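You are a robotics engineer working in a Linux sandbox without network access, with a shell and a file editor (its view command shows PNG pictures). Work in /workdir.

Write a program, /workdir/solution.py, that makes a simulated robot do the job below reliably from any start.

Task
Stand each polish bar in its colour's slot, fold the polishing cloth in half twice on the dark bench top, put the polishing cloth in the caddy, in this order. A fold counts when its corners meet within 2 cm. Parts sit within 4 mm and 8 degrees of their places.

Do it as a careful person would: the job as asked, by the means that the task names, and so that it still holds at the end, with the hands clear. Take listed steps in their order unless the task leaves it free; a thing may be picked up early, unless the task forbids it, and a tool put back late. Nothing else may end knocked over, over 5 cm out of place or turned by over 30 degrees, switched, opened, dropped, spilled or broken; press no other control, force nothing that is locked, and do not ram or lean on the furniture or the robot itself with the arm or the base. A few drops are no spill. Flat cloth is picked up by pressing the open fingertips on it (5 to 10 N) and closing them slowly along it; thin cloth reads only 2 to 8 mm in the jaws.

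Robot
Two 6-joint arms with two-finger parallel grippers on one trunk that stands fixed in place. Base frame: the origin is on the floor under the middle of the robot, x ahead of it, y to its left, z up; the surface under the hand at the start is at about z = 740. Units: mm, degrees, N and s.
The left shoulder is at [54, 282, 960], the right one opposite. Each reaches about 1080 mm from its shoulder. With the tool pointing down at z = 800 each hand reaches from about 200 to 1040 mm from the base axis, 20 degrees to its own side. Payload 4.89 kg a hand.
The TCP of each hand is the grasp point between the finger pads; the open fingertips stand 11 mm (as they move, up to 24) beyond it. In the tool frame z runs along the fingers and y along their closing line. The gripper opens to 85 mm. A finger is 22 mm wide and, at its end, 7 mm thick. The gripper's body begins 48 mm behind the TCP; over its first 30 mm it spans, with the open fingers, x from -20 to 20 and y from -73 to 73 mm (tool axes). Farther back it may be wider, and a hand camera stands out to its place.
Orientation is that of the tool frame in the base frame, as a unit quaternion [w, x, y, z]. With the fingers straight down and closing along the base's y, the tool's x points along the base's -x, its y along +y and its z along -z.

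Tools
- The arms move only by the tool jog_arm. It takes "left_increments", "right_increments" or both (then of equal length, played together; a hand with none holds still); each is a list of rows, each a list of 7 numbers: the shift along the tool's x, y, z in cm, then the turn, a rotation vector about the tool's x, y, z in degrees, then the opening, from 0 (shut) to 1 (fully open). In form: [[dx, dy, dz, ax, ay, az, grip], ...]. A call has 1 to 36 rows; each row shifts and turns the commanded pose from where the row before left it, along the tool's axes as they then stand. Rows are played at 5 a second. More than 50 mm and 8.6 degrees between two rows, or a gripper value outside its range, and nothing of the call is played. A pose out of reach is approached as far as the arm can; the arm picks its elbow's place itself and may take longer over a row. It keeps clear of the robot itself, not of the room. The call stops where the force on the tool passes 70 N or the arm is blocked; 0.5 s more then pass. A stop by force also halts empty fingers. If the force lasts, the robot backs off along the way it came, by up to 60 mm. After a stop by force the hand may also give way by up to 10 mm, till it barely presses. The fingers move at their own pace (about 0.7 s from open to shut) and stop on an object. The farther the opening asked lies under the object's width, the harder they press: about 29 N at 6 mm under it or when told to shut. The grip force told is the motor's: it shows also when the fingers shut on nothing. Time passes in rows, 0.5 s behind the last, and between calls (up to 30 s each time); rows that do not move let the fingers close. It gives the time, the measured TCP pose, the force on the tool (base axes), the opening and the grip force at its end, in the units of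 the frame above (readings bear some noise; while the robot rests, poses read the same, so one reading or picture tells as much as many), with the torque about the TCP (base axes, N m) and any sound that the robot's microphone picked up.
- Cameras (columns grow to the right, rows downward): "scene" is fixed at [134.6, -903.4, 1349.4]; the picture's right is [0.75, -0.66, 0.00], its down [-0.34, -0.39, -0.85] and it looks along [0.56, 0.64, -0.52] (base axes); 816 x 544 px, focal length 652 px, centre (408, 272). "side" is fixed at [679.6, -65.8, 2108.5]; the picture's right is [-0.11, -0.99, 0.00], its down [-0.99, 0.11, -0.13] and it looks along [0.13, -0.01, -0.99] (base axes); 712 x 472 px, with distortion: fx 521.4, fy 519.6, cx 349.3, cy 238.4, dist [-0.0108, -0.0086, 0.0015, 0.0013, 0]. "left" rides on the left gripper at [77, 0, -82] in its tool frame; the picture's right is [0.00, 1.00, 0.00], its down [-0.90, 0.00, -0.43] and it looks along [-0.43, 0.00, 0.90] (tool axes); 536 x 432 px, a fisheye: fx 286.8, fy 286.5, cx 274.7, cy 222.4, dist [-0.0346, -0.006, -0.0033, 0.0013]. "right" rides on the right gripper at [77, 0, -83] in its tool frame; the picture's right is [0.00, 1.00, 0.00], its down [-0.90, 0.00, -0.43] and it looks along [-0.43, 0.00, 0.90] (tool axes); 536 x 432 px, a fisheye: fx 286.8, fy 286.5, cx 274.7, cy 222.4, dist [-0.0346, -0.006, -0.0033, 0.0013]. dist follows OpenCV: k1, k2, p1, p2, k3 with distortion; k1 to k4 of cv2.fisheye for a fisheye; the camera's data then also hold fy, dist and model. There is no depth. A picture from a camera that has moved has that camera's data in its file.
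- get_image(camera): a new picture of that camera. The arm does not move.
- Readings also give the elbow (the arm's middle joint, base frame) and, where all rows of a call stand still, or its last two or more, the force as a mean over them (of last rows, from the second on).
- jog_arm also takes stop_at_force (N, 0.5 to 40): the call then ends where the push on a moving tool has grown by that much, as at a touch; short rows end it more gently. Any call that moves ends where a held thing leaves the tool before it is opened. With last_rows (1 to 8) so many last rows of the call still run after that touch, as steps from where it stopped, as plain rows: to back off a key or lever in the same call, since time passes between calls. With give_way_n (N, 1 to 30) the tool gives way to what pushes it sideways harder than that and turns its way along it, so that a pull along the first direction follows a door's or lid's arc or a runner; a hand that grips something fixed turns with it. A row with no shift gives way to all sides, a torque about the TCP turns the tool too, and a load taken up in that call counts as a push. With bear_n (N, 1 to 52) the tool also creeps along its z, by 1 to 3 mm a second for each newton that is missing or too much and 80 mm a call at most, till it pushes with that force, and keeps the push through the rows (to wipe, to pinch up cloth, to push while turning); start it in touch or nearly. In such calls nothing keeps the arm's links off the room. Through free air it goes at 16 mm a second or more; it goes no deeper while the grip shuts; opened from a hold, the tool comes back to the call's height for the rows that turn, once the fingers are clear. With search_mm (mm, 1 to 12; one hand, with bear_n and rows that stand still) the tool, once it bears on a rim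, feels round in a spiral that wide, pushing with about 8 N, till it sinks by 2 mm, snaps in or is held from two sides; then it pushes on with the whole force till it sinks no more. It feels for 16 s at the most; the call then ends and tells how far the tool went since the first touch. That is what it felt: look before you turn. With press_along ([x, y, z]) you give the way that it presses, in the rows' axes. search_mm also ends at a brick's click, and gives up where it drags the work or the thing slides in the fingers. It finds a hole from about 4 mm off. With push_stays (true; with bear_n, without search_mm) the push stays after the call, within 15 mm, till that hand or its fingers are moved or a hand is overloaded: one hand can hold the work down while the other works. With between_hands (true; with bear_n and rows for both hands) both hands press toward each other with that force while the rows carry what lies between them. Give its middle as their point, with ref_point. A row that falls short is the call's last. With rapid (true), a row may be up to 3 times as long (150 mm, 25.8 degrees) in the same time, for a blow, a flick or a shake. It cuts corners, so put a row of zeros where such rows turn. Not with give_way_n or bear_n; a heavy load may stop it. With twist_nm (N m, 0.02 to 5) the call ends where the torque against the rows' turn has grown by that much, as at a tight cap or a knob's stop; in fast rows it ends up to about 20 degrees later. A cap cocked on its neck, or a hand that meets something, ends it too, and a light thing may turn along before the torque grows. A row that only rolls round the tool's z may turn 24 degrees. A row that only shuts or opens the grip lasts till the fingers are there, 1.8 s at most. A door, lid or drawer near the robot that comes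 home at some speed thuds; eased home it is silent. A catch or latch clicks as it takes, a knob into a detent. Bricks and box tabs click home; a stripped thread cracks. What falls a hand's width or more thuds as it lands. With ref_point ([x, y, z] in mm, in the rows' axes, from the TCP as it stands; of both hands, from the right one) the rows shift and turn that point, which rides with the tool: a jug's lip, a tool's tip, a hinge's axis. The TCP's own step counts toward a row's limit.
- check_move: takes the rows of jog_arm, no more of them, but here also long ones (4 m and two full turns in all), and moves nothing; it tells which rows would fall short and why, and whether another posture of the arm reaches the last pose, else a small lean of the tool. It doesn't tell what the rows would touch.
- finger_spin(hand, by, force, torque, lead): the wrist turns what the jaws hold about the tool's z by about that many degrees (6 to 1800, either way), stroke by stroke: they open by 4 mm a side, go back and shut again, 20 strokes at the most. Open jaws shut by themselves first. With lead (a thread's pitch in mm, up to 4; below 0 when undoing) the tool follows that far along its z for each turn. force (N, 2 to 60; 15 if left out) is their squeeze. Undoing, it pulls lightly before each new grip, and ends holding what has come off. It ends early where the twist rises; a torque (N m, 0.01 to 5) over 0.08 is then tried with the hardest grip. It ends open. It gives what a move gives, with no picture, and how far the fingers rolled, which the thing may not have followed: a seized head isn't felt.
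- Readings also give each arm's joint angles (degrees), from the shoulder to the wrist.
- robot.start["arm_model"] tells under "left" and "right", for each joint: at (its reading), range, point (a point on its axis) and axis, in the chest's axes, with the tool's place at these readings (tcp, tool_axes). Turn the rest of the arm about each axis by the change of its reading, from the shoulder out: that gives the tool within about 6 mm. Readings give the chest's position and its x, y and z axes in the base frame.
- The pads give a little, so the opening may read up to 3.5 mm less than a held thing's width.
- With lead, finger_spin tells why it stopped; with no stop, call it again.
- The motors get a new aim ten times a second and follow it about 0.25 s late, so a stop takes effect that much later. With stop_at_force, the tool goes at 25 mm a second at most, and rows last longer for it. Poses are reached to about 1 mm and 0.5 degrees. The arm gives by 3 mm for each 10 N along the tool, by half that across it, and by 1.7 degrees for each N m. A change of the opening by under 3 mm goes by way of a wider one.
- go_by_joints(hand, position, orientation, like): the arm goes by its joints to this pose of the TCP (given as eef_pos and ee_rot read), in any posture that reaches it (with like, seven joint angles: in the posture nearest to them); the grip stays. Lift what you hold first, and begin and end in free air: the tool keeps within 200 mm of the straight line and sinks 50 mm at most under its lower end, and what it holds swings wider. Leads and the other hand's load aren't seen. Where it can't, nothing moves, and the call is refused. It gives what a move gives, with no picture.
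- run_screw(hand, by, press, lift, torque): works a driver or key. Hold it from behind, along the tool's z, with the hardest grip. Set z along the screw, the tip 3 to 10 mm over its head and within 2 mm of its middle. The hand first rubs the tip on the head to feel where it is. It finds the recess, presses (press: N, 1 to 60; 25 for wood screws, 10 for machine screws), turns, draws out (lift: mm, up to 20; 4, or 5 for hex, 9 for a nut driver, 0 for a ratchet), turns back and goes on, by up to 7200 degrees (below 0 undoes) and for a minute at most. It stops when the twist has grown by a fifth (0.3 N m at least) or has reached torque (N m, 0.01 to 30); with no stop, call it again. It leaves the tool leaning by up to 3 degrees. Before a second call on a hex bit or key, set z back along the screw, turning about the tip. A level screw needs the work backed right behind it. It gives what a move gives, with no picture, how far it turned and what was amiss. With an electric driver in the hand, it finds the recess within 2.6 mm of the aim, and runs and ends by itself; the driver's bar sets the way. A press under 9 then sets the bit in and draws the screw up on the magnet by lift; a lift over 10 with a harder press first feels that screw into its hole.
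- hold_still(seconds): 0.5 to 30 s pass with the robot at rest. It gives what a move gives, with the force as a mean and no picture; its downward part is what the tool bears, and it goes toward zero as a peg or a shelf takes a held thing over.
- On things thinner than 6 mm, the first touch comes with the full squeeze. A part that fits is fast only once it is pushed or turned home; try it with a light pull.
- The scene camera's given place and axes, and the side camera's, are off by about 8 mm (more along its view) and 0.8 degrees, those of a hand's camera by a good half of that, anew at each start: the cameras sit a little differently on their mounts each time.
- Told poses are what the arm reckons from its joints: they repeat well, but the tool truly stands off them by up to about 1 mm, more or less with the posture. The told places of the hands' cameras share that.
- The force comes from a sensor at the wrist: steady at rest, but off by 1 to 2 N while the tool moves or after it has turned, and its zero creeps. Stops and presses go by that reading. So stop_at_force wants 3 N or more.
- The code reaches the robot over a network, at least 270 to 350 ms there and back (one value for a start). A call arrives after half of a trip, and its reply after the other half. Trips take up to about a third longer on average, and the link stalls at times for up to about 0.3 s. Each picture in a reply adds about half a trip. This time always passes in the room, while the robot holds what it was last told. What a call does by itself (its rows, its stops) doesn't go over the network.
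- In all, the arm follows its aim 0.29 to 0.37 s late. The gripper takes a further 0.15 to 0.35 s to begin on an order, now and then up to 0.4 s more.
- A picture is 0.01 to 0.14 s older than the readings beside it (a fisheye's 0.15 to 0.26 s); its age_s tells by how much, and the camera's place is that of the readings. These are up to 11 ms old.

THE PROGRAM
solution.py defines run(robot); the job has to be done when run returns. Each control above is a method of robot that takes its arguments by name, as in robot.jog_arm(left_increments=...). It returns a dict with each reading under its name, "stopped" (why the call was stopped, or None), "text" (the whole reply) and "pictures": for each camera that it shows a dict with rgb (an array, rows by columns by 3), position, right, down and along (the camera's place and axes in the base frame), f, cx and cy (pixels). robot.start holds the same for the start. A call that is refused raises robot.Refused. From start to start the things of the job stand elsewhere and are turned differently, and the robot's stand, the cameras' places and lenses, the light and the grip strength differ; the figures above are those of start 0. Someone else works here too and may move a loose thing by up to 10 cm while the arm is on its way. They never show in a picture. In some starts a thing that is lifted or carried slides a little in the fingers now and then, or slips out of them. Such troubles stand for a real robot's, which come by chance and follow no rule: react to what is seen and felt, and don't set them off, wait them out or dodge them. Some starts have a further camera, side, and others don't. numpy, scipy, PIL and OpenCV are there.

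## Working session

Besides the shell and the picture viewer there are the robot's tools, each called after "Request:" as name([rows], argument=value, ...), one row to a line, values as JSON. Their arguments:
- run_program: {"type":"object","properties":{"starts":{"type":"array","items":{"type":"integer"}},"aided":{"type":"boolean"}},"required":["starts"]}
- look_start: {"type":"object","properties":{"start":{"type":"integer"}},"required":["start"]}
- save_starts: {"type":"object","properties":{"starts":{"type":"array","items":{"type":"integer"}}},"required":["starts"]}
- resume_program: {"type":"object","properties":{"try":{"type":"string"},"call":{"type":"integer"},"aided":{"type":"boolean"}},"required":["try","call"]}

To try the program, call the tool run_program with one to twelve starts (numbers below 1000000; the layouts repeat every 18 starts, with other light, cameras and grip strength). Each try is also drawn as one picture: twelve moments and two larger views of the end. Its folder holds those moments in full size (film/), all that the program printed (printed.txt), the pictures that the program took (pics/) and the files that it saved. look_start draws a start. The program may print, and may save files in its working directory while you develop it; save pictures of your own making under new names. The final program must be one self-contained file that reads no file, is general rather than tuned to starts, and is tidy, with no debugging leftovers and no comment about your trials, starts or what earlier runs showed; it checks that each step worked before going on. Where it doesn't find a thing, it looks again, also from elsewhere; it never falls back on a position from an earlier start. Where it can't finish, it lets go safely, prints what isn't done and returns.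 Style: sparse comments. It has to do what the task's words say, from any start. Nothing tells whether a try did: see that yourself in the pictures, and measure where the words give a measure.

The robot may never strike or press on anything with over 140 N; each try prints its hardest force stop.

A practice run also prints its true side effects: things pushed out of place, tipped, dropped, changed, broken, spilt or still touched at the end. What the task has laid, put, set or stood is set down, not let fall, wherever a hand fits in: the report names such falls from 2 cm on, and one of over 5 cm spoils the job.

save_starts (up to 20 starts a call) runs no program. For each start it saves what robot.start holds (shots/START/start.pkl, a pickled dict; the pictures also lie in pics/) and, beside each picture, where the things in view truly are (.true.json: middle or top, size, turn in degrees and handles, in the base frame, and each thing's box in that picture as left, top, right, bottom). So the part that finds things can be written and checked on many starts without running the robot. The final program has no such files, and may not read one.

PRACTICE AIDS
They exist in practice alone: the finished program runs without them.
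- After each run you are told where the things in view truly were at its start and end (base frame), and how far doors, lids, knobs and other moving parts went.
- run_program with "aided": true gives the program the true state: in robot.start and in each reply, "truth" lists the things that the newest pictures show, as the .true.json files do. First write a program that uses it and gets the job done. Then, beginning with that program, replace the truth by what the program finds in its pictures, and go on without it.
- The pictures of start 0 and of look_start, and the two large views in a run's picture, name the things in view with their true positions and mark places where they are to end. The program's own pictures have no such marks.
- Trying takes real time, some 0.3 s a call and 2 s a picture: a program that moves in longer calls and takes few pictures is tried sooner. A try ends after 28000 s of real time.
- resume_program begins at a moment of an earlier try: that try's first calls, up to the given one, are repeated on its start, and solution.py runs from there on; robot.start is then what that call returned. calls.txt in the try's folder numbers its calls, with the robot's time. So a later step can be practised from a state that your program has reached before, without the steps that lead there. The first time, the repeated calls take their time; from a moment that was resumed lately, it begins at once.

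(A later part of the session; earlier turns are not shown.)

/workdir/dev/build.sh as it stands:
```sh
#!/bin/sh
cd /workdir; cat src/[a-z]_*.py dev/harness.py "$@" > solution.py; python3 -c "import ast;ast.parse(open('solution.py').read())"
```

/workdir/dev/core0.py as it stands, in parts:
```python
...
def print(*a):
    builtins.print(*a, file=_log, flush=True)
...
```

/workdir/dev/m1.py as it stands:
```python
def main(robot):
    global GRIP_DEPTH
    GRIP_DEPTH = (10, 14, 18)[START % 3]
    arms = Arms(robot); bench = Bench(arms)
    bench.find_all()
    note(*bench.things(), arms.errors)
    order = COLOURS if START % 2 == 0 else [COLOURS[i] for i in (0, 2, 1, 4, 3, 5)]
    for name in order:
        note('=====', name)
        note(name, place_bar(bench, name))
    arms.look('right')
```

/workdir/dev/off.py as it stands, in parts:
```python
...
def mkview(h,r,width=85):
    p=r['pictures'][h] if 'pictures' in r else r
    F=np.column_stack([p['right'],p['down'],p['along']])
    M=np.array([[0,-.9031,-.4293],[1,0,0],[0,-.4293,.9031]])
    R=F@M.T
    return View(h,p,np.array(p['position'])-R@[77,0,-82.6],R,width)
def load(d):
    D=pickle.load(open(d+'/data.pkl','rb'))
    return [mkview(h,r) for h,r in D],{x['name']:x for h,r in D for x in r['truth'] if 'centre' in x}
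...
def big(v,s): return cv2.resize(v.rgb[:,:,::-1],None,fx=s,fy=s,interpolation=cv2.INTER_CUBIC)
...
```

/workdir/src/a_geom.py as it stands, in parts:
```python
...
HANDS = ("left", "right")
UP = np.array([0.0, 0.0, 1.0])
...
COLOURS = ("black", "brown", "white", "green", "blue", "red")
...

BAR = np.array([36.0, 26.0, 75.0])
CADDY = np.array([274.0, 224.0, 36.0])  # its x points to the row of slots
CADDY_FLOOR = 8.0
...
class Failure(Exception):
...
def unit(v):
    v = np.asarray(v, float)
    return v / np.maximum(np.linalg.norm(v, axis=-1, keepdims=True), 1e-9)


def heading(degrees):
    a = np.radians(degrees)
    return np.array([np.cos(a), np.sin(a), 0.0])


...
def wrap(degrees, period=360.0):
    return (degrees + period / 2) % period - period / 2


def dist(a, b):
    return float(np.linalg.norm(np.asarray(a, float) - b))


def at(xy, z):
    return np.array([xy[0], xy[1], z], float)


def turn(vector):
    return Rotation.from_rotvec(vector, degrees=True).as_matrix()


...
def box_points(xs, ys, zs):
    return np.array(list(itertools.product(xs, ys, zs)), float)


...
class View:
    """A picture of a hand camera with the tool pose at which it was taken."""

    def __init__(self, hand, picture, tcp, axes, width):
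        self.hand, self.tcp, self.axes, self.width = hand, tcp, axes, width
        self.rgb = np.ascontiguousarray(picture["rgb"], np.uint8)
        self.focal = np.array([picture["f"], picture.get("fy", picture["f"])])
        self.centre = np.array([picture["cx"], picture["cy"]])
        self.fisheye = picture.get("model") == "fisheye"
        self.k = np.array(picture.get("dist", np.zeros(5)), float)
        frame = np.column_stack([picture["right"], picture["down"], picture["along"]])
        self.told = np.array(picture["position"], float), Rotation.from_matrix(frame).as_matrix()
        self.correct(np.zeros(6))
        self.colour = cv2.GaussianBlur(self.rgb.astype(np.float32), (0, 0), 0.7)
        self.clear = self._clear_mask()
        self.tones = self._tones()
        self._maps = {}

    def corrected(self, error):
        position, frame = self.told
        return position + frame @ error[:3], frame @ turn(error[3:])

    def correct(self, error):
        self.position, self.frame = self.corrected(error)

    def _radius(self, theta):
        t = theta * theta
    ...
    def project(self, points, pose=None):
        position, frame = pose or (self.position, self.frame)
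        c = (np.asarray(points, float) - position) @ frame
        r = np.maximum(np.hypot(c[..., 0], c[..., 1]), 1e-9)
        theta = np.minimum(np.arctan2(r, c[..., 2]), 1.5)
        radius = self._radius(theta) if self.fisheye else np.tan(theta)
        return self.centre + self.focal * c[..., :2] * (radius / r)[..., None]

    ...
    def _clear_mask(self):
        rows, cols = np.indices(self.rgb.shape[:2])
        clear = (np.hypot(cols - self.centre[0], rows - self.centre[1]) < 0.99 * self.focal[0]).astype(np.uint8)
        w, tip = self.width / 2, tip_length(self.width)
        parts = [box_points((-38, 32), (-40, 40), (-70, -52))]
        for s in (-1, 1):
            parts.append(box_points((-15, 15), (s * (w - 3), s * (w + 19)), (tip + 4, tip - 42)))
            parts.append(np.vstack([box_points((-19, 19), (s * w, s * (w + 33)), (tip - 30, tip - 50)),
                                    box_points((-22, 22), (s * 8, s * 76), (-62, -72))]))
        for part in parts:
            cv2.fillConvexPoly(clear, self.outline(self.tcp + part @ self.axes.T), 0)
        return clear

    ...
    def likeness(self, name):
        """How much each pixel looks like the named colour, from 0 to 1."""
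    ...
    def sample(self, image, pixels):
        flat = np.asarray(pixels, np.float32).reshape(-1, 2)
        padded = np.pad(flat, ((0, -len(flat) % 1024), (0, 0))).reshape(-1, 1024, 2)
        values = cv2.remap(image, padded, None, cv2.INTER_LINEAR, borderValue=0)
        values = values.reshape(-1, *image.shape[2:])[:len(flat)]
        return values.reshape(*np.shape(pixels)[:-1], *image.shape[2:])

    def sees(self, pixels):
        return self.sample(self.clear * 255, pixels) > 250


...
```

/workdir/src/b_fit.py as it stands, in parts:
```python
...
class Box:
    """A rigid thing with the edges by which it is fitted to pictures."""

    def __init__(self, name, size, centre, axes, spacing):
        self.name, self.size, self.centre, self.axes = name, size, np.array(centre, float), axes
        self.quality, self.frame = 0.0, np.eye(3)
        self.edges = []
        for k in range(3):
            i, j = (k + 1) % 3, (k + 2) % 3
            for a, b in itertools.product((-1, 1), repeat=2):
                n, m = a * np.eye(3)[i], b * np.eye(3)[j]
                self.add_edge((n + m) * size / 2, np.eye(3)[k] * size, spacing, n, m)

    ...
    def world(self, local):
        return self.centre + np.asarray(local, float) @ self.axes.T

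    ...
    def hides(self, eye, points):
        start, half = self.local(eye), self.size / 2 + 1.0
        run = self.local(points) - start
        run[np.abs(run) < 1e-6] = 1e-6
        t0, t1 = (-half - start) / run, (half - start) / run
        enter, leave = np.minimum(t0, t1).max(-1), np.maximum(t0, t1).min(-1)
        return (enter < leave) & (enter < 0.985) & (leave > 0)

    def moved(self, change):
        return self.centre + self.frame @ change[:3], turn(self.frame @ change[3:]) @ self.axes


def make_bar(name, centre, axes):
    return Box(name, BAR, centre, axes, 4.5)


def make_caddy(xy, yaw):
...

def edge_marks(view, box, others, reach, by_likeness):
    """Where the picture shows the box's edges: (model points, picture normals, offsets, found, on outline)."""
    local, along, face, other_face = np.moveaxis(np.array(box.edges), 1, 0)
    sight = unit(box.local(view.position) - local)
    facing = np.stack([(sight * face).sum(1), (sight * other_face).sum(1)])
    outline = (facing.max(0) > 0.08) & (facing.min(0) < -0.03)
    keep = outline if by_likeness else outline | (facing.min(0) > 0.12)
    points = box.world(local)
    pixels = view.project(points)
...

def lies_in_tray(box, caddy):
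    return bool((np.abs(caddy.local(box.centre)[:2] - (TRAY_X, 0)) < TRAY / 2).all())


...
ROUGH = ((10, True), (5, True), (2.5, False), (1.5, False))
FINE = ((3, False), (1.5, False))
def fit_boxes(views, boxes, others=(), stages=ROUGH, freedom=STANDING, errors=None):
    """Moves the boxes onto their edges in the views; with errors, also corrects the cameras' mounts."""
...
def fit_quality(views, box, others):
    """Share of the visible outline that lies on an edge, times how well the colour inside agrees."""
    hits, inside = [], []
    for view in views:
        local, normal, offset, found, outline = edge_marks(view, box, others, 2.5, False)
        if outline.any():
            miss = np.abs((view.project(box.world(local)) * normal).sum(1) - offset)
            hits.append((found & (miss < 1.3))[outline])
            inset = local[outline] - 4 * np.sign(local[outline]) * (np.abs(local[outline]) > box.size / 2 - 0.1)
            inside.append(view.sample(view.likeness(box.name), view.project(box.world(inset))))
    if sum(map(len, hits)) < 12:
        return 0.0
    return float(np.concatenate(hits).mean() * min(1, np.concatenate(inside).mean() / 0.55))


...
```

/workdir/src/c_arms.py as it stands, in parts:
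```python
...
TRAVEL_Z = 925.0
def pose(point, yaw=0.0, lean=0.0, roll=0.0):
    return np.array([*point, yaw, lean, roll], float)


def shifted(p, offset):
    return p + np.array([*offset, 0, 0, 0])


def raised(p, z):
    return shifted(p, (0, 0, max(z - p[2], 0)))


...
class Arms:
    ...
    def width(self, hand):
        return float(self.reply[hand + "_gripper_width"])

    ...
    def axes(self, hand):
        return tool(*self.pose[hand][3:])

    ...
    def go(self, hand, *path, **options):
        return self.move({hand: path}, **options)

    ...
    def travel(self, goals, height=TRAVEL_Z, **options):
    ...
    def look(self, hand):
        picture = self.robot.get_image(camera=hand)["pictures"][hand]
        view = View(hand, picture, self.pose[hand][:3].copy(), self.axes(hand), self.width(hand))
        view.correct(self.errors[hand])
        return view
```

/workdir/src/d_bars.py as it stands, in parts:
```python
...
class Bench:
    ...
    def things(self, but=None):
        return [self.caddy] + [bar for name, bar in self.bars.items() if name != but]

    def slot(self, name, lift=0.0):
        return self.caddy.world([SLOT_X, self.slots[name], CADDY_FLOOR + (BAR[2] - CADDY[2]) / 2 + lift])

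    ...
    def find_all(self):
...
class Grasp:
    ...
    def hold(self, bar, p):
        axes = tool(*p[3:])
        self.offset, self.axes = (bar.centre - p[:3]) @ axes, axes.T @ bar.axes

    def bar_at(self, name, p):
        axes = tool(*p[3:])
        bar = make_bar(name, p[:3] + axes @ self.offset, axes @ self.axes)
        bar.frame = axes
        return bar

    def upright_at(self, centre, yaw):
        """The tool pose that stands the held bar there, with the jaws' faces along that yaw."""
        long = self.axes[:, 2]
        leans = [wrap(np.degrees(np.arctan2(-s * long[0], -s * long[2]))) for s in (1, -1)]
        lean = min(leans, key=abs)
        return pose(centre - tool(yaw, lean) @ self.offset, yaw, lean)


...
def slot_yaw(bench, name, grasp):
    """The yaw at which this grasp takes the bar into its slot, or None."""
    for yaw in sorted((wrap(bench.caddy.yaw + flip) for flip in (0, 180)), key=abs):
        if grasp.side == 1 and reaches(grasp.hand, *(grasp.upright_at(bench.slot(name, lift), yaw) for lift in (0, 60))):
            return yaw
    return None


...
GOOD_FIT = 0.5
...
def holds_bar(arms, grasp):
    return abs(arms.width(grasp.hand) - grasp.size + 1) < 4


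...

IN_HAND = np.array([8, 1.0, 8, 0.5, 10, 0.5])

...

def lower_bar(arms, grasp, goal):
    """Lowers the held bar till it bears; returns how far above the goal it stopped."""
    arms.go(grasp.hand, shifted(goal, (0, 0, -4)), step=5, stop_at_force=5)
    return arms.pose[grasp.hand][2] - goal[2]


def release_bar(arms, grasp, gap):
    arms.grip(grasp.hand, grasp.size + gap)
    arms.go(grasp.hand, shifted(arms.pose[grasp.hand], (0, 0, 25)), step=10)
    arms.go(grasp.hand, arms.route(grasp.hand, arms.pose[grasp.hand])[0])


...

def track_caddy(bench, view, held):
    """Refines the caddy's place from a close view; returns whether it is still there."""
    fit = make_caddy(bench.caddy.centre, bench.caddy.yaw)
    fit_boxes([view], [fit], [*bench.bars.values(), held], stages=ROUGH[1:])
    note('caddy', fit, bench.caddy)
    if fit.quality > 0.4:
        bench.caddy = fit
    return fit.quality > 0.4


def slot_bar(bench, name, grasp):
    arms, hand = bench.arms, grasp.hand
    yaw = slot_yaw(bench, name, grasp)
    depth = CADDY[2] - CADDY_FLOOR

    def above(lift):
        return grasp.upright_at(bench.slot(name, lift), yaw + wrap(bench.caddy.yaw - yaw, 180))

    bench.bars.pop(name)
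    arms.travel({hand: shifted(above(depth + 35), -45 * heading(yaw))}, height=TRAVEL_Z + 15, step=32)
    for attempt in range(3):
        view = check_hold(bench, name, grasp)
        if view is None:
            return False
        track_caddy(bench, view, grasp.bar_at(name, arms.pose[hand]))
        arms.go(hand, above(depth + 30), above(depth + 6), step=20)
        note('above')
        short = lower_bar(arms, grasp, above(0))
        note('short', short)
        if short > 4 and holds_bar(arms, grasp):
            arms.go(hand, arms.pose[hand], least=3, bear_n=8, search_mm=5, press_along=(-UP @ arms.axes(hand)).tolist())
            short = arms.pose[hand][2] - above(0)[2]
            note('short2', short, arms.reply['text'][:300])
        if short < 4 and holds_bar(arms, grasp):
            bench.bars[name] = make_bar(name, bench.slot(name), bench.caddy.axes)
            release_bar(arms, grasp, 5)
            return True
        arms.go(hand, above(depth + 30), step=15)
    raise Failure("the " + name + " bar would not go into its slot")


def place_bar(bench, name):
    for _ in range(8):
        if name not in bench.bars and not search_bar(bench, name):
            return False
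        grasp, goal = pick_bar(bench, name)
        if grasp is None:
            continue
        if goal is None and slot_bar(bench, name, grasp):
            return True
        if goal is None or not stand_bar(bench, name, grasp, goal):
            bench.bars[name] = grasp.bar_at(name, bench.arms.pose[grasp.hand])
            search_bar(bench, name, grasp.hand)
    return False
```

```bash
cd /workdir; sed -n '/=====/,$p' runs/007_start0/log.txt | cut -c1-330 | head -42
```

```text
   # ===== black
[19] t=39/67 l n=9 p=[559.4,479.1,1000.3] F=[-0.4,-0.5,0.5] w=85.2 gf=0.0  
[19] t=39/67 r n=9 p=[754.4,-58.5,887.9] F=[0.0,-0.5,-0.4] w=70.5 gf=0.0  
[20] look right [([[825,374,741],[832,270,743],[834,236,750],[983,351,741]],0.25,805.0)]
   # refit black[759.6, -61.4, 777.5] yaw-29.3 q0.91 E[0.6, 0.6, 0.5],-0.3,tilt0 black[758.2, -60.5, 777.5] yaw-27.4 q0.90 E[-0.8, 1.5, 0.5],1.6,tilt0
[21] t=41/70 r n=3 p=[757.8,-60.3,854.1] F=[-0.4,-0.3,-0.1] w=42.4 gf=0.0  
[22] t=44/72 r n=6 p=[756.7,-60.0,827.7] F=[1.0,0.7,-0.5] w=42.4 gf=0.0 {'stop_at_force': 8} 
[23] t=46/74 r n=1 p=[756.7,-60.0,827.8] F=[0.7,1.1,-0.4] w=26.0 gf=28.2  
[24] t=48/76 r n=4 p=[757.8,-60.1,887.2] F=[0.9,0.2,-1.4] w=26.0 gf=28.5  
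[25] t=51/80 r n=13 p=[904.7,-281.4,898.4] F=[0.3,0.2,-0.5] w=26.0 gf=28.6  
[26] look right [([[825,374,741],[832,270,743],[834,236,750],[983,351,741]],0.25,805.0)]
   # hold black[909.9, -281.5, 846.6] yaw-0.6 q0.86 E[1.9, 0.5, -1.4],-0.6,tilt1 [-2.5, -0.2, 1.8]
   # caddy wood[835.7, -370.0, 758.0] yaw-0.0 q0.98 E[-8.3, -0.0, 0.0],-0.0,tilt0 wood[843.1, -369.6, 758.0] yaw0.1 q0.87 E[-0.9, 0.4, 0.0],0.1,tilt0
[27] t=54/84 r n=4 p=[938.6,-282.5,870.3] F=[0.8,-0.2,-1.0] w=26.0 gf=28.4  
   # above
[28] t=55/86 r n=8 p=[939.1,-282.3,863.9] F=[0.6,0.3,0.3] w=26.0 gf=28.9 {'stop_at_force': 5} stopped in row 4 (right hand): the force on the tool changed by as muc
   # short 26.80
[29] t=73/105 r n=3 p=[933.9,-283.4,863.5] F=[1.9,-3.2,6.3] w=26.0 gf=28.3 {'bear_n': 8, 'search_mm': 5, 'press_along': [0.16748074243710265, 0.0006726134234420948, 0.9858751181077142]} 
   # short2 26.40 time: 72.7
left_eef_pos: [559.4, 479.3, 1000.2]
left_ee_rot: [-0.002, 0.001, 1.0, -0.002]
left_wrist_force: [-0.7, -0.5, 0.4]
left_mean force: [-0.57, -0.24, 0.1]
left_moment: [0.07, -0.11, 0.02]
left_gripper_width: 85.2
left_gripper_force: 0.1
left_joint angles: [-22.3, 2.8, 0.0, 108.4, 111.0, 89.9
[30] t=74/107 r n=3 p=[938.2,-280.6,890.1] F=[0.4,0.9,-1.5] w=26.0 gf=28.8  
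[31] look right [([[825,374,741],[832,270,743],[834,236,750],[983,351,741]],0.25,805.0)]
   # hold black[943.7, -279.8, 838.2] yaw-0.2 q1.00 E[2.7, 1.2, -1.8],-0.2,tilt0 [1.0, 0.9, 0.1]
   # caddy wood[835.7, -370.5, 758.0] yaw-0.1 q0.96 E[-8.3, 0.5, 0.0],-0.1,tilt0 wood[835.7, -370.0, 758.0] yaw-0.0 q0.98 E[-8.3, 1.0, 0.0],-0.0,tilt0
[32] t=76/110 r n=3 p=[939.0,-284.4,871.5] F=[0.3,0.4,-1.0] w=26.0 gf=29.3  
   # above
[33] t=78/112 r n=8 p=[939.4,-284.0,863.6] F=[0.4,-0.1,0.6] w=26.0 gf=29.0 {'stop_at_force': 5} stopped in row 4 (right hand): the force on the tool changed by as muc
   # short 26.33
[34] t=96/133 r n=3 p=[934.0,-281.8,863.0] F=[0.3,-3.0,6.0] w=26.0 gf=28.2 {'bear_n': 8, 'search_mm': 5, 'press_along': [0.18120382681368782, -0.006338035209085165, 0.9834251382071559]} 
   # short2 25.73 time: 95.6
left_eef_pos: [559.4, 479.3, 1000.2]
left_ee_rot: [-0.002, 0.001, 1.0, -0.002]
left_wrist_force: [-0.6, 0.3, 0.4]
left_mean force: [-0.6, -0.09, -0.11]
left_moment: [-0.05, -0.08, 0.03]
```

```bash
cd /workdir; cat >> dev/off.py <<'EOF'
def note(*a): pass
def loadrun(d):
    out={}
    with open(d+'/views.pkl','rb') as f:
        while True:
            try: r=pickle.load(f)
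            except EOFError: break
            v=View(r['hand'],r['picture'],r['tcp'],r['axes'],r['width']); v.correct(r['error']); v.error=r['error']
            v.truth={x['name']:x for x in r['truth'] or [] if 'centre' in x}; out[r['n']]=v
    return out
def tbox(v,name):
    t=v.truth['caddy' if name=='wood' else name+' polish bar']
    return make_caddy(t['centre'],t['yaw']+90) if name=='wood' else make_bar(name,t['centre'],turn((t['yaw']+90)*UP))
def dots(im,v,box,s,col):
    for p in v.project(box.world(np.array(box.edges)[:,0])):
        if abs(p).max()<3000: cv2.circle(im,tuple(np.round((p+.5)*s-.5).astype(int).tolist()),1,col,-1)
EOF
cat > dev/t4.py <<'EOF'
exec(open('/workdir/dev/off.py').read())
V=loadrun('runs/007_start0'); v=V[26]; s=2.4
im=big(v,s); dots(im,v,tbox(v,'wood'),s,(0,255,0)); dots(im,v,tbox(v,'black'),s,(0,255,255))
c,_=cv2.findContours(cv2.resize(v.clear,None,fx=s,fy=s),cv2.RETR_LIST,cv2.CHAIN_APPROX_SIMPLE); cv2.drawContours(im,c,-1,(255,0,255),1)
cv2.imwrite('dev/t.png',im); print(v.error)
EOF
python3 dev/t4.py
```

```text
[ 5.41623589 -0.95813237  6.31394982  0.15401823 -0.19225976  0.14078538]
```

View /workdir/dev/t.png

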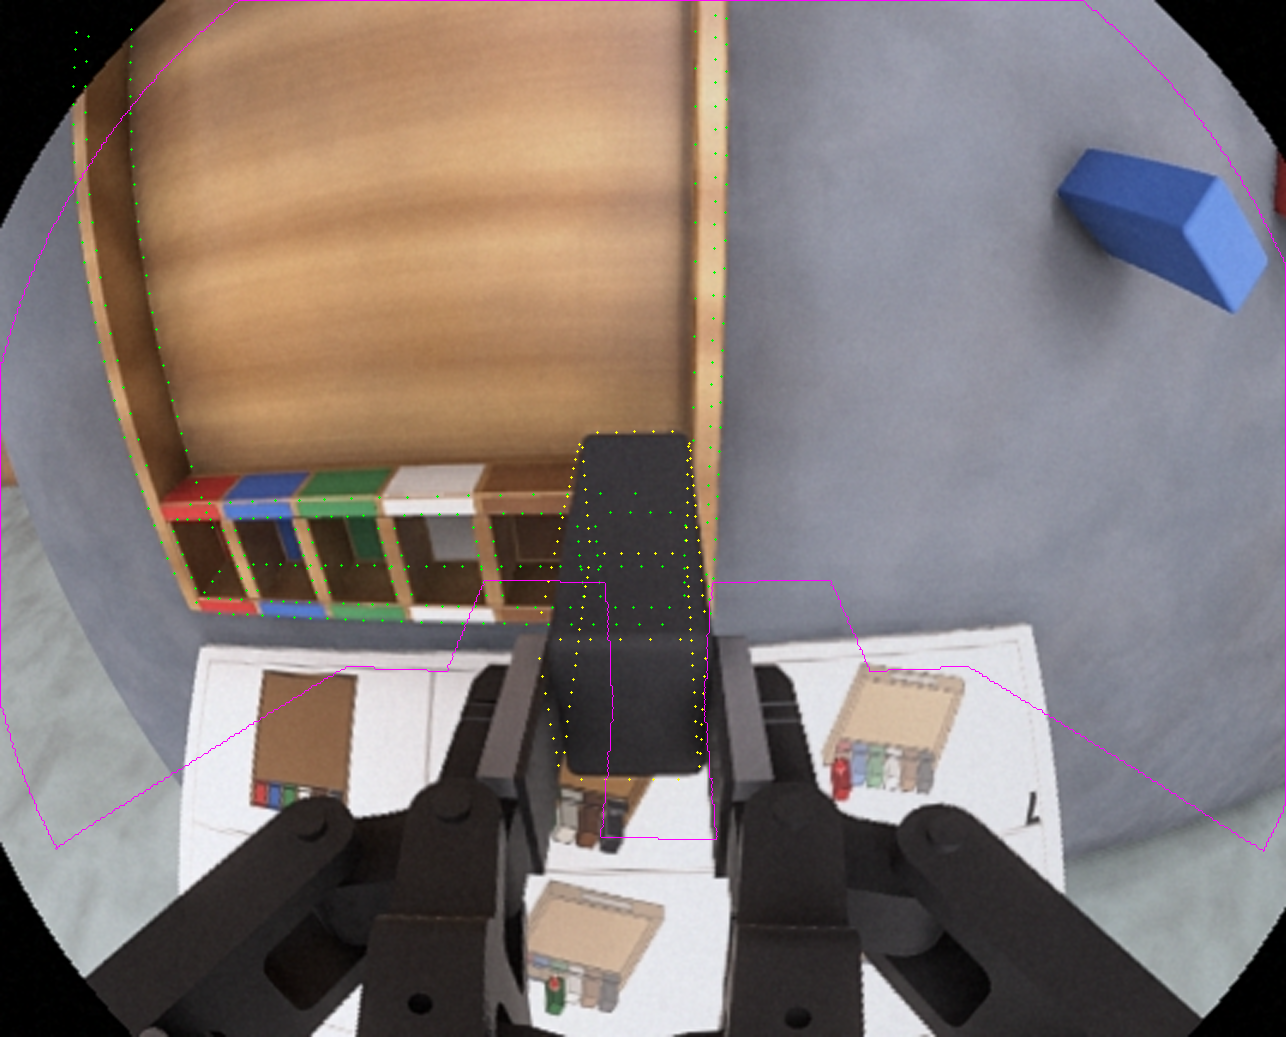

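```bash
cd /workdir; python3 - <<'EOF'
s=open('src/a_geom.py').read()
s=s.replace("def __init__(self, hand, picture, tcp, axes, width):","def __init__(self, hand, picture, tcp, axes, width, error):")
s=s.replace("""        self.correct(np.zeros(6))
""","""        self.correct(error)
""")
s=s.replace("""        self.clear = self._clear_mask()
        self.tones""","""        self.tones""")
s=s.replace("""        self.position, self.frame = self.corrected(error)
""","""        self.position, self.frame = self.corrected(error)
        self.clear = self._clear_mask()
""")
s=s.replace("""        rows, cols = np.indices(self.rgb.shape[:2])
        clear = (np.hypot(cols - self.centre[0], rows - self.centre[1]) < 0.99 * self.focal[0]).astype(np.uint8)
""","""        clear = np.zeros(self.rgb.shape[:2], np.uint8)
        cv2.circle(clear, self.centre.astype(int).tolist(), int(0.99 * self.focal[0]), 1, -1)
""")
s=s.replace("box_points((-15, 15), (s * (w - 3), s * (w + 19)), (tip + 4, tip - 42))","box_points((-13, 13), (s * (w - 1), s * (w + 16)), (tip + 1.5, tip - 42))")
open('src/a_geom.py','w').write(s)
s=open('src/c_arms.py').read()
s=s.replace("""        view = View(hand, picture, self.pose[hand][:3].copy(), self.axes(hand), self.width(hand))
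        view.correct(self.errors[hand])
        return view
""","""        return View(hand, picture, self.pose[hand][:3].copy(), self.axes(hand), self.width(hand), self.errors[hand])
""")
open('src/c_arms.py','w').write(s)
s=open('dev/off.py').read()
s=s.replace("R,width)\n","R,width,np.zeros(6))\n").replace("r['width']); v.correct(r['error']);","r['width'],r['error']);")
open('dev/off.py','w').write(s)

s=open('src/b_fit.py').read()
old=s[s.index('def edge_marks'):s.index('def lies_in_tray')]
new='''def visible_edges(view, box, others, outline_only=False):
    """Points on the box's edges that the view shows: (model points, pixels, outward normals, on outline)."""
    local, along, face, other_face = np.moveaxis(np.array(box.edges), 1, 0)
    sight = unit(box.local(view.position) - local)
    facing = np.stack([(sight * face).sum(1), (sight * other_face).sum(1)])
    outline = (facing.max(0) > 0.08) & (facing.min(0) < -0.03)
    keep = outline.copy() if outline_only else outline | (facing.min(0) > 0.12)
    points = box.world(local)
    pixels = view.project(points)
    normal = unit(view.project(box.world(local + along)) - pixels)[:, ::-1] * [1, -1]
    inward = view.project(box.world(local - face - other_face)) - pixels
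    normal *= np.where((inward * normal).sum(1) > 0, -1, 1)[:, None]
    keep &= view.sees(pixels) & (np.linalg.norm(points - view.position, axis=1) < 620)
    for other in others:
        if other is not box and not (other.name == "wood" and lies_in_tray(box, other)):
            keep &= ~other.hides(view.position, points)
    return local[keep], pixels[keep], normal[keep], outline[keep]


def edge_marks(view, box, others, reach, by_likeness):
    """Where the picture shows the box's edges: (model points, picture normals, offsets, found, on outline)."""
    edges = visible_edges(view, box, others, by_likeness)
    steps = np.arange(-reach - 1.5, reach + 1.6, 0.5)
    line = edges[1][:, None] + edges[2][:, None] * steps[:, None]
    keep = view.sees(line).all(1)
    local, pixels, normal, outline, line = (part[keep] for part in (*edges, line))
    if by_likeness:
        profile = view.sample(view.likeness(box.name), line)
        strength, floor = profile[:, :-4] - profile[:, 4:], 0.15
    else:
        profile = view.sample(view.colour, line)
        strength, floor = np.linalg.norm(profile[:, :-2] - profile[:, 2:], axis=-1)[:, 1:-1], 4.0
    steps = steps[2:-2]
    best = (strength * np.exp(-0.5 * (steps / (1.2 * reach)) ** 2))[:, 1:-1].argmax(1) + 1
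    before, peak, after = (strength[np.arange(len(best)), best + d] for d in (-1, 0, 1))
    shift = np.clip(0.5 * (after - before) / np.maximum(2 * peak - before - after, 1e-6), -1, 1)
    found = (peak > floor) & (np.abs(shift) < 1)
    return local, normal, (pixels * normal).sum(1) + steps[best] + 0.5 * shift, found, outline


def snap(view, box, others, changes):
    """Applies that one of the changes which lays the box's edges best on the picture's."""
    local, _, normal, _ = visible_edges(view, box, others)
    if len(local):
        poses = [box.moved(change) for change in changes]
        pixels = view.project([centre + local @ axes.T for centre, axes in poses])
        step = view.sample(view.colour, pixels + 1.5 * normal) - view.sample(view.colour, pixels - 1.5 * normal)
        score = (np.minimum(np.linalg.norm(step, axis=-1), 35) * view.sees(pixels)).mean(1)
        box.centre, box.axes = poses[score.argmax()]


'''
s=s.replace(old,new)
open('src/b_fit.py','w').write(s)
s=open('src/a_geom.py').read()
s=s.replace("np.pad(flat, ((0, -len(flat) % 1024), (0, 0)))","np.pad(flat, ((0, 1024 - len(flat) % 1024), (0, 0)))")
open('src/a_geom.py','w').write(s)
EOF
cat > dev/t4.py <<'EOF'
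exec(open('/workdir/dev/off.py').read())
rng=np.random.default_rng(0)
for d in sorted(glob.glob('runs/007_*')):
  V=loadrun(d)
  for n,v in V.items():
    if not 22<v.width<28: continue
    name=min(COLOURS,key=lambda c:dist(v.truth[c+' polish bar']['centre'],v.tcp) if c+' polish bar' in v.truth else 1e9)
    tb=tbox(v,name); tc=tbox(v,'wood')
    c=make_caddy(tc.centre+rng.uniform(-8,8,3),tc.yaw+rng.uniform(-2,2)); t=time.time()
    r=np.arange(-12,13,2.)
    snap(v,c,[tb],[(x,y,0,0,0,a) for x in r for y in r for a in (-3,-1.5,0,1.5,3)])
    fit_boxes([v],[c],[tb],stages=((4,False),)+FINE); t=time.time()-t
    out=f'{d[-7:]} {n} {name} caddy {(c.centre-tc.centre)[:2].round(1)} {wrap(c.yaw-tc.yaw):.1f} q{c.quality:.2f} t{t:.1f}'
    for fr in ([8,1,0,0,0,0],[8,1,8,0,0,0],[8,1,8,.5,10,.5]):
        b=make_bar(name,tb.centre+[2,0,0],tb.axes); b.frame=v.axes
        fit_boxes([v],[b],stages=ROUGH,freedom=np.array(fr,float))
        out+=f' | {(b.centre-tb.centre).round(1)} t{np.degrees(np.arccos(b.axes[2,2])):.1f} q{b.quality:.2f}'
    print(out)
EOF
python3 dev/t4.py
```

```text
_start0 26 black caddy [-0.4  0. ] -0.0 q0.98 t0.0 | [ 0.6  0.8 -0.2] t0.0 q0.75 | [ 1.4  0.8 -2. ] t0.0 q0.97 | [ 2.1  0.5 -2.5] t2.6 q0.93
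_start0 31 black caddy [-0.8  0.5] -0.1 q0.98 t0.0 | [ 1.3  1.3 -0.1] t0.0 q0.97 | [ 2.1  1.3 -1.3] t0.0 q1.00 | [ 2.5  1.3 -1.6] t0.9 q1.00
_start0 36 black caddy [-0.4  0.8] -0.2 q0.98 t0.0 | [ 0.7  0.5 -0.2] t0.0 q0.95 | [ 1.6  0.6 -1.1] t0.0 q0.97 | [ 1.7  0.8 -1.2] t0.4 q1.00
_start3 26 black caddy [-0.8 -0.7] -0.2 q1.00 t0.0 | [-0.6 -0.4 -0.3] t0.0 q0.74 | [ 0.5 -0.3 -2.2] t0.0 q0.93 | [ 2.5 -0.7 -4.2] t3.1 q0.90
_start3 31 black caddy [-0.8 -0.1] -0.3 q1.00 t0.0 | [ 1.2  0.2 -0.1] t0.0 q0.62 | [ 2.4  0.2 -1.1] t0.0 q0.69 | [ 1.7  0.3 -1.7] t6.6 q0.78
_start3 36 black caddy [-1.2  0.1] 0.1 q1.00 t0.0 | [-0.  -0.7 -0.6] t0.0 q0.71 | [ 1.9 -0.5 -1.9] t0.0 q0.74 | [ 1.1 -0.7 -1.6] t9.5 q0.97
_start4 26 black caddy [ 0.4 -0.2] -0.1 q0.98 t0.0 | [ 3.3 -0.3  0.2] t0.0 q0.66 | [ 2.6 -0.4 -2.6] t0.0 q0.77 | [ 3.2 -0.2 -1.6] t2.4 q0.79
_start4 31 black caddy [0.7 0.2] -0.2 q0.96 t0.0 | [ 1.7  0.6 -0.1] t0.0 q0.65 | [ 3.6  0.6 -1.6] t0.0 q0.62 | [ 2.1  1.3 -1.5] t13.1 q0.89
_start4 36 black caddy [0.5 0.4] 0.3 q1.00 t0.0 | [ 0.6  0.2 -0.5] t0.0 q0.76 | [ 2.4  0.3 -1.3] t0.0 q0.81 | [ 2.2 -0.1 -1.2] t3.4 q0.94
_start5 26 black caddy [ 0.4 -0.6] -0.1 q1.00 t0.0 | [ 1.1  0.4 -0.1] t0.0 q0.83 | [ 1.8  0.3 -1.3] t0.0 q0.94 | [ 1.9  0.1 -1.4] t0.9 q1.00
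_start5 31 black caddy [-0.6 -0. ] 0.3 q1.00 t0.0 | [ 0.5 -0.1 -0.2] t0.0 q0.89 | [ 2.7 -0.3 -2. ] t0.0 q0.81 | [ 2.3 -0.4 -1.9] t2.3 q1.00
_start5 44 white caddy [-0.4  0.1] 0.3 q0.94 t0.1 | [ 1.7 -0.2 -0. ] t0.0 q0.86 | [ 2.5 -0.3 -2. ] t0.0 q0.95 | [ 2.7 -0.3 -1.3] t1.3 q0.86
_start5 49 white caddy [ 0.  -0.2] 0.3 q0.95 t0.0 | [ 0.2  0.1 -0.2] t0.0 q1.00 | [ 1.2  0.  -1.8] t0.0 q0.97 | [ 0.7  0.1 -0.9] t0.4 q0.97
_start5 54 white caddy [ 0.1 -0.3] 0.0 q0.98 t0.0 | [ 0.2  0.1 -0.2] t0.0 q0.92 | [ 0.4  0.1 -0.4] t0.0 q0.95 | [ 0.8  0.1 -1. ] t0.6 q0.97
_start7 26 black caddy [ 1.3 -0.9] -0.4 q0.95 t0.0 | [ 3.5 -0.7  0.4] t0.0 q0.85 | [ 3.8 -0.6 -2.5] t0.0 q0.86 | [ 2.2 -1.1 -1. ] t4.0 q0.81
_start7 31 black caddy [ 1.  -0.3] -0.2 q0.88 t0.0 | [ 3.1 -1.1  0.2] t0.0 q0.57 | [ 2.7 -1.1  0.5] t0.0 q0.64 | [-1.6 -2.6  2.8] t5.5 q0.71
_start7 36 black caddy [ 1.4 -0.7] -0.6 q0.85 t0.0 | [ 2.3 -0.6  0.1] t0.0 q0.81 | [ 3.6 -0.3 -1.2] t0.0 q0.93 | [ 2.8 -0.7 -0.8] t0.6 q0.83
_start8 26 black caddy [-0.1 -0. ] -0.3 q0.95 t0.0 | [ 1.3 -0.4 -0. ] t0.0 q0.79 | [ 2.6 -0.2 -3.2] t0.0 q1.00 | [ 3.  -0.3 -3.4] t1.1 q1.00
_start8 40 brown caddy [0.1 0. ] 0.6 q0.85 t0.0 | [-0.1 -0.3 -0.5] t0.0 q0.74 | [ 0.6 -0.2 -1. ] t0.0 q0.74 | [-2.4 -0.9  0.7] t0.6 q0.68
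_start8 45 brown caddy [-0.1 -0.2] 0.4 q0.86 t0.0 | [ 1.8 -0.6 -0.1] t0.0 q0.83 | [ 2.5 -0.6  3.5] t0.0 q0.82 | [ 2.6 -0.9  3.7] t7.2 q0.94
_start8 50 brown caddy [-0.4 -0.1] 0.2 q0.85 t0.0 | [ 1.  -0.4 -0.1] t0.0 q0.72 | [-1.7  0.1  1.7] t0.0 q0.65 | [ 1.9 -0.4 -1.2] t4.5 q0.92
```

```bash
cd /workdir; python3 - <<'EOF'
s=open('src/b_fit.py').read()
s=s.replace("def __init__(self, name, size, centre, axes, spacing):","def __init__(self, name, size, centre, axes, spacing, rounding=0.0):")
s=s.replace("self.quality, self.frame = 0.0, np.eye(3)","self.rounding, self.quality, self.frame = rounding, 0.0, np.eye(3)")
s=s.replace("return Box(name, BAR, centre, axes, 4.5)","return Box(name, BAR, centre, axes, 3.5, BAR_ROUNDING)")
s=s.replace("""    points = box.world(local)
    pixels = view.project(points)
    normal = unit(""","""    bulge = unit(face * np.abs(facing[1])[:, None] + other_face * np.abs(facing[0])[:, None])
    local = local + box.rounding * (bulge - face - other_face)
    points = box.world(local)
    pixels = view.project(points)
    normal = unit(""")
s=s.replace("(np.abs(local[outline]) > box.size / 2 - 0.1)","(np.abs(local[outline]) > box.size / 2 - 2.5)")
open('src/b_fit.py','w').write(s)
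s=open('src/a_geom.py').read()
s=s.replace("BAR = np.array([36.0, 26.0, 75.0])","BAR, BAR_ROUNDING = np.array([36.0, 26.0, 75.0]), 2.0")
open('src/a_geom.py','w').write(s)
EOF
cat > dev/t4.py <<'EOF'
exec(open('/workdir/dev/off.py').read())
R=[loadrun(d) for d in sorted(glob.glob('runs/007_*'))]
class FA:
    def __init__(s): s.errors={h:np.zeros(6) for h in HANDS}
for BAR_ROUNDING in (1.5,2.2,3):
  E=[];S=[];C=[]
  for V in R:
    a=FA(); b=Bench(a); b.survey=lambda **k:None; b.views=list(V.values())[:12]
    for v in b.views: v.correct(np.zeros(6))
    b.find_all()
    T={}
    for v in b.views: T.update(v.truth)
    v.truth=T
    S+=[[*(x.centre-tbox(v,x.name).centre)[:2],wrap(x.yaw-tbox(v,x.name).yaw,180),x.quality] for x in b.things()]
    for n,v in V.items():
        if not 22<v.width<28 or n not in (26,40,44): continue
        v.correct(a.errors[v.hand])
        name=min(COLOURS,key=lambda c:dist(v.truth[c+' polish bar']['centre'],v.tcp) if c+' polish bar' in v.truth else 1e9)
        tb=tbox(v,name); tc=tbox(v,'wood'); c=tbox(v,'wood'); fit_boxes([v],[c],[tb],stages=FINE); C.append((c.centre-tc.centre)[:2])
        e=[]
        for fr in ([8,1,0,0,0,0],[8,1,8,0,0,0],[8,1,8,.5,10,.5]):
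            b=make_bar(name,tb.centre+[2,0,0],tb.axes); b.frame=v.axes
            fit_boxes([v],[b],stages=ROUGH,freedom=np.array(fr,float))
            e+=[*(b.centre-tb.centre-at(C[-1],0)),np.degrees(np.arccos(b.axes[2,2])),b.quality]
        E.append(e)
  np.set_printoptions(precision=1,suppress=True,linewidth=200)
  print(BAR_ROUNDING,'survey',np.mean(S,0),np.std(S,0),'caddy',np.mean(C,0),np.std(C,0)); print(np.array(E))
EOF
python3 dev/t4.py
```

```text
1.5 survey [-0.2  0.1  0.   0.9] [0.6 0.7 1.  0. ] caddy [-0.  -0.2] [0.6 0.5]
[[ 0.4  0.4 -0.3  0.   0.9  0.5  0.4 -0.6  0.   1.   1.4  0.2 -1.   1.7  1. ]
 [-0.4  0.1 -0.4  0.   0.9 -0.2  0.1 -0.6  0.   0.9  1.7 -0.1 -2.3  2.8  0.9]
 [ 0.6 -0.3 -0.1  0.   0.8  1.  -0.2 -0.9  0.   0.8  1.4  0.1 -1.2  1.6  1. ]
 [ 0.3  0.8 -0.2  0.   1.   0.1  0.8  0.1  0.   0.9  0.5  0.6 -0.3  1.1  1. ]
 [ 1.  -0.4 -0.2  0.   1.   1.4 -0.4 -0.6  0.   1.   2.4 -0.4 -1.4  1.7  1. ]
 [ 1.6  0.3  0.2  0.   0.8  0.7  0.3 -0.9  0.   0.8  1.3  0.3 -1.   2.   1. ]
 [ 0.5 -0.2 -0.   0.   1.   1.1 -0.1 -0.7  0.   1.   1.7 -0.3 -1.4  1.1  1. ]
 [-0.3 -0.2 -0.6  0.   0.7 -4.4 -0.8  2.3  0.   0.6  0.2 -0.6 -0.3  7.1  0.8]]
2.2 survey [-0.1  0.1  0.1  1. ] [0.6 0.6 0.9 0. ] caddy [-0.1 -0.1] [0.6 0.5]
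[[ 0.4  0.2 -0.3  0.   1.   0.   0.2  0.1  0.   0.9  0.9  0.1 -0.6  1.8  1. ]
 [-0.5  0.  -0.4  0.   0.9 -1.  -0.   0.2  0.   0.9  0.1 -0.2 -0.7  1.6  1. ]
 [ 0.3 -0.4 -0.2  0.   0.8  0.3 -0.5 -0.2  0.   0.8  0.6 -0.2 -0.5  1.6  1. ]
 [ 0.1  0.5 -0.2  0.   1.  -0.4  0.5  0.7  0.   1.  -0.1  0.4  0.4  1.2  1. ]
 [ 0.9 -0.5 -0.2  0.   1.   0.8 -0.5  0.   0.   1.   1.6 -0.5 -0.6  1.5  1. ]
 [ 1.5  0.3  0.1  0.   0.8  0.5  0.3 -0.5  0.   0.8  0.8  0.3 -0.4  2.1  0.9]
 [ 0.6 -0.1 -0.   0.   1.   0.5 -0.1  0.1  0.   1.   1.  -0.2 -0.5  0.9  1. ]
 [-0.7 -0.2 -0.7  0.   0.6 -5.  -0.8  2.8  0.   0.6 -3.  -0.7  1.5  2.5  0.8]]
3 survey [-0.1  0.1  0.1  0.9] [0.6 0.6 1.  0.1] caddy [-0.1 -0. ] [0.5 0.5]
[[-0.1  0.2 -0.4  0.   0.8 -0.6  0.2  1.   0.   1.   0.   0.   0.4  1.7  1. ]
 [-0.6 -0.  -0.4  0.   0.9 -1.6  0.1  1.   0.   0.9 -0.6 -0.2  0.2  1.6  1. ]
 [ 0.1 -0.4 -0.2  0.   0.8 -0.2 -0.4  0.6  0.   0.8  0.   0.   0.3  1.7  1. ]
 [-0.4  0.4 -0.3  0.   0.8 -1.1  0.4  1.4  0.   1.  -0.6  0.2  0.9  1.3  1. ]
 [ 0.5 -0.5 -0.3  0.   1.   0.1 -0.5  0.7  0.   1.   0.7 -0.6  0.3  1.2  1. ]
 [ 1.2  0.3  0.   0.   0.7 -0.1  0.3 -0.   0.   0.8  0.3  0.3  0.1  2.   1. ]
 [ 0.2  0.  -0.   0.   0.9 -0.1  0.   1.   0.   1.   0.3 -0.1  0.5  0.8  1. ]
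 [-1.  -0.2 -0.7  0.   0.7 -5.7 -0.8  3.4  0.   0.6 -3.9 -0.7  2.3  2.4  0.7]]
```

```bash
cd /workdir; python3 - <<'EOF'
s=open('src/a_geom.py').read()
s=s.replace("np.array([36.0, 26.0, 75.0]), 2.0","np.array([36.0, 26.0, 75.0]), 2.5")
open('src/a_geom.py','w').write(s)
s=open('src/d_bars.py').read()
old=s[s.index("IN_HAND = "):s.index("def lower_bar")]
new='''IN_HAND = np.array([3, 1.0, 2, 0.3, 3, 0.3])


def check_hold(bench, name, grasp):
    """Measures how the bar sits in the fingers; returns the view, or None if the bar is gone."""
    arms, hand = bench.arms, grasp.hand
    if not holds_bar(arms, grasp):
        return None
    view = arms.look(hand)
    steady, slid = (grasp.bar_at(name, arms.pose[hand]) for _ in range(2))
    before = steady.centre.copy()
    snap(view, slid, (), [(x, 0, z, 0, a, 0) for x in range(-20, 21, 2) for z in range(-4, 17, 2) for a in range(-24, 25, 3)])
    for bar in (steady, slid):
        fit_boxes([view], [bar], stages=FINE, freedom=IN_HAND)
        note('hold', bar, ((bar.centre - before) @ arms.axes(hand)).round(1), np.degrees(np.arcsin(bar.axes[0, 2])))
    bar = slid if slid.quality > steady.quality + 0.12 else steady
    if bar.quality > GOOD_FIT:
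        grasp.hold(bar, arms.pose[hand])
    return view


'''
s=s.replace(old,new)
old=s[s.index("def track_caddy"):s.index("def place_bar")]
new='''def track_caddy(bench, view, held):
    """Refines the caddy's place from a close view; returns whether it is still about there."""
    fit, others = make_caddy(bench.caddy.centre, bench.caddy.yaw), [*bench.bars.values(), held]
    snap(view, fit, others, [(x, y, 0, 0, 0, a) for x in range(-6, 7, 2) for y in range(-6, 7, 2) for a in (-1.5, 0, 1.5)])
    fit_boxes([view], [fit], others, stages=FINE)
    note('caddy', fit, bench.caddy)
    if fit.quality > GOOD_FIT:
        bench.caddy = fit
    return fit.quality > GOOD_FIT


def slot_bar(bench, name, grasp):
    arms, hand = bench.arms, grasp.hand
    yaw = slot_yaw(bench, name, grasp)
    depth = CADDY[2] - CADDY_FLOOR

    def above(lift, miss=(0, 0)):
        return grasp.upright_at(bench.slot(name, lift) + at(miss, 0), yaw + wrap(bench.caddy.yaw - yaw, 180))

    bench.bars.pop(name)
    arms.travel({hand: shifted(above(depth + 35), -45 * heading(yaw))}, height=TRAVEL_Z + 15, step=32)
    for miss in ((0, 0), (0, 0), (-2, 0), (2, 0), (0, 2), (0, -2), (-4, 0), (4, 0)):
        view = check_hold(bench, name, grasp)
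        if view is None:
            return False
        track_caddy(bench, view, grasp.bar_at(name, arms.pose[hand]))
        arms.go(hand, above(depth + 30), above(depth + 7, miss), step=20)
        arms.go(hand, above(depth + 4, miss))
        short = lower_bar(arms, grasp, above(0, miss))
        note('short', short)
        if short < 4 and holds_bar(arms, grasp):
            bench.bars[name] = make_bar(name, bench.slot(name), bench.caddy.axes)
            release_bar(arms, grasp, 5)
            return True
        arms.go(hand, raised(arms.pose[hand], above(depth + 8)[2]), above(depth + 30), step=15)
    raise Failure("the " + name + " bar would not go into its slot")


'''
s=s.replace(old,new)
open('src/d_bars.py','w').write(s)
EOF
dev/build.sh dev/m1.py
```

```text
(no output)
```

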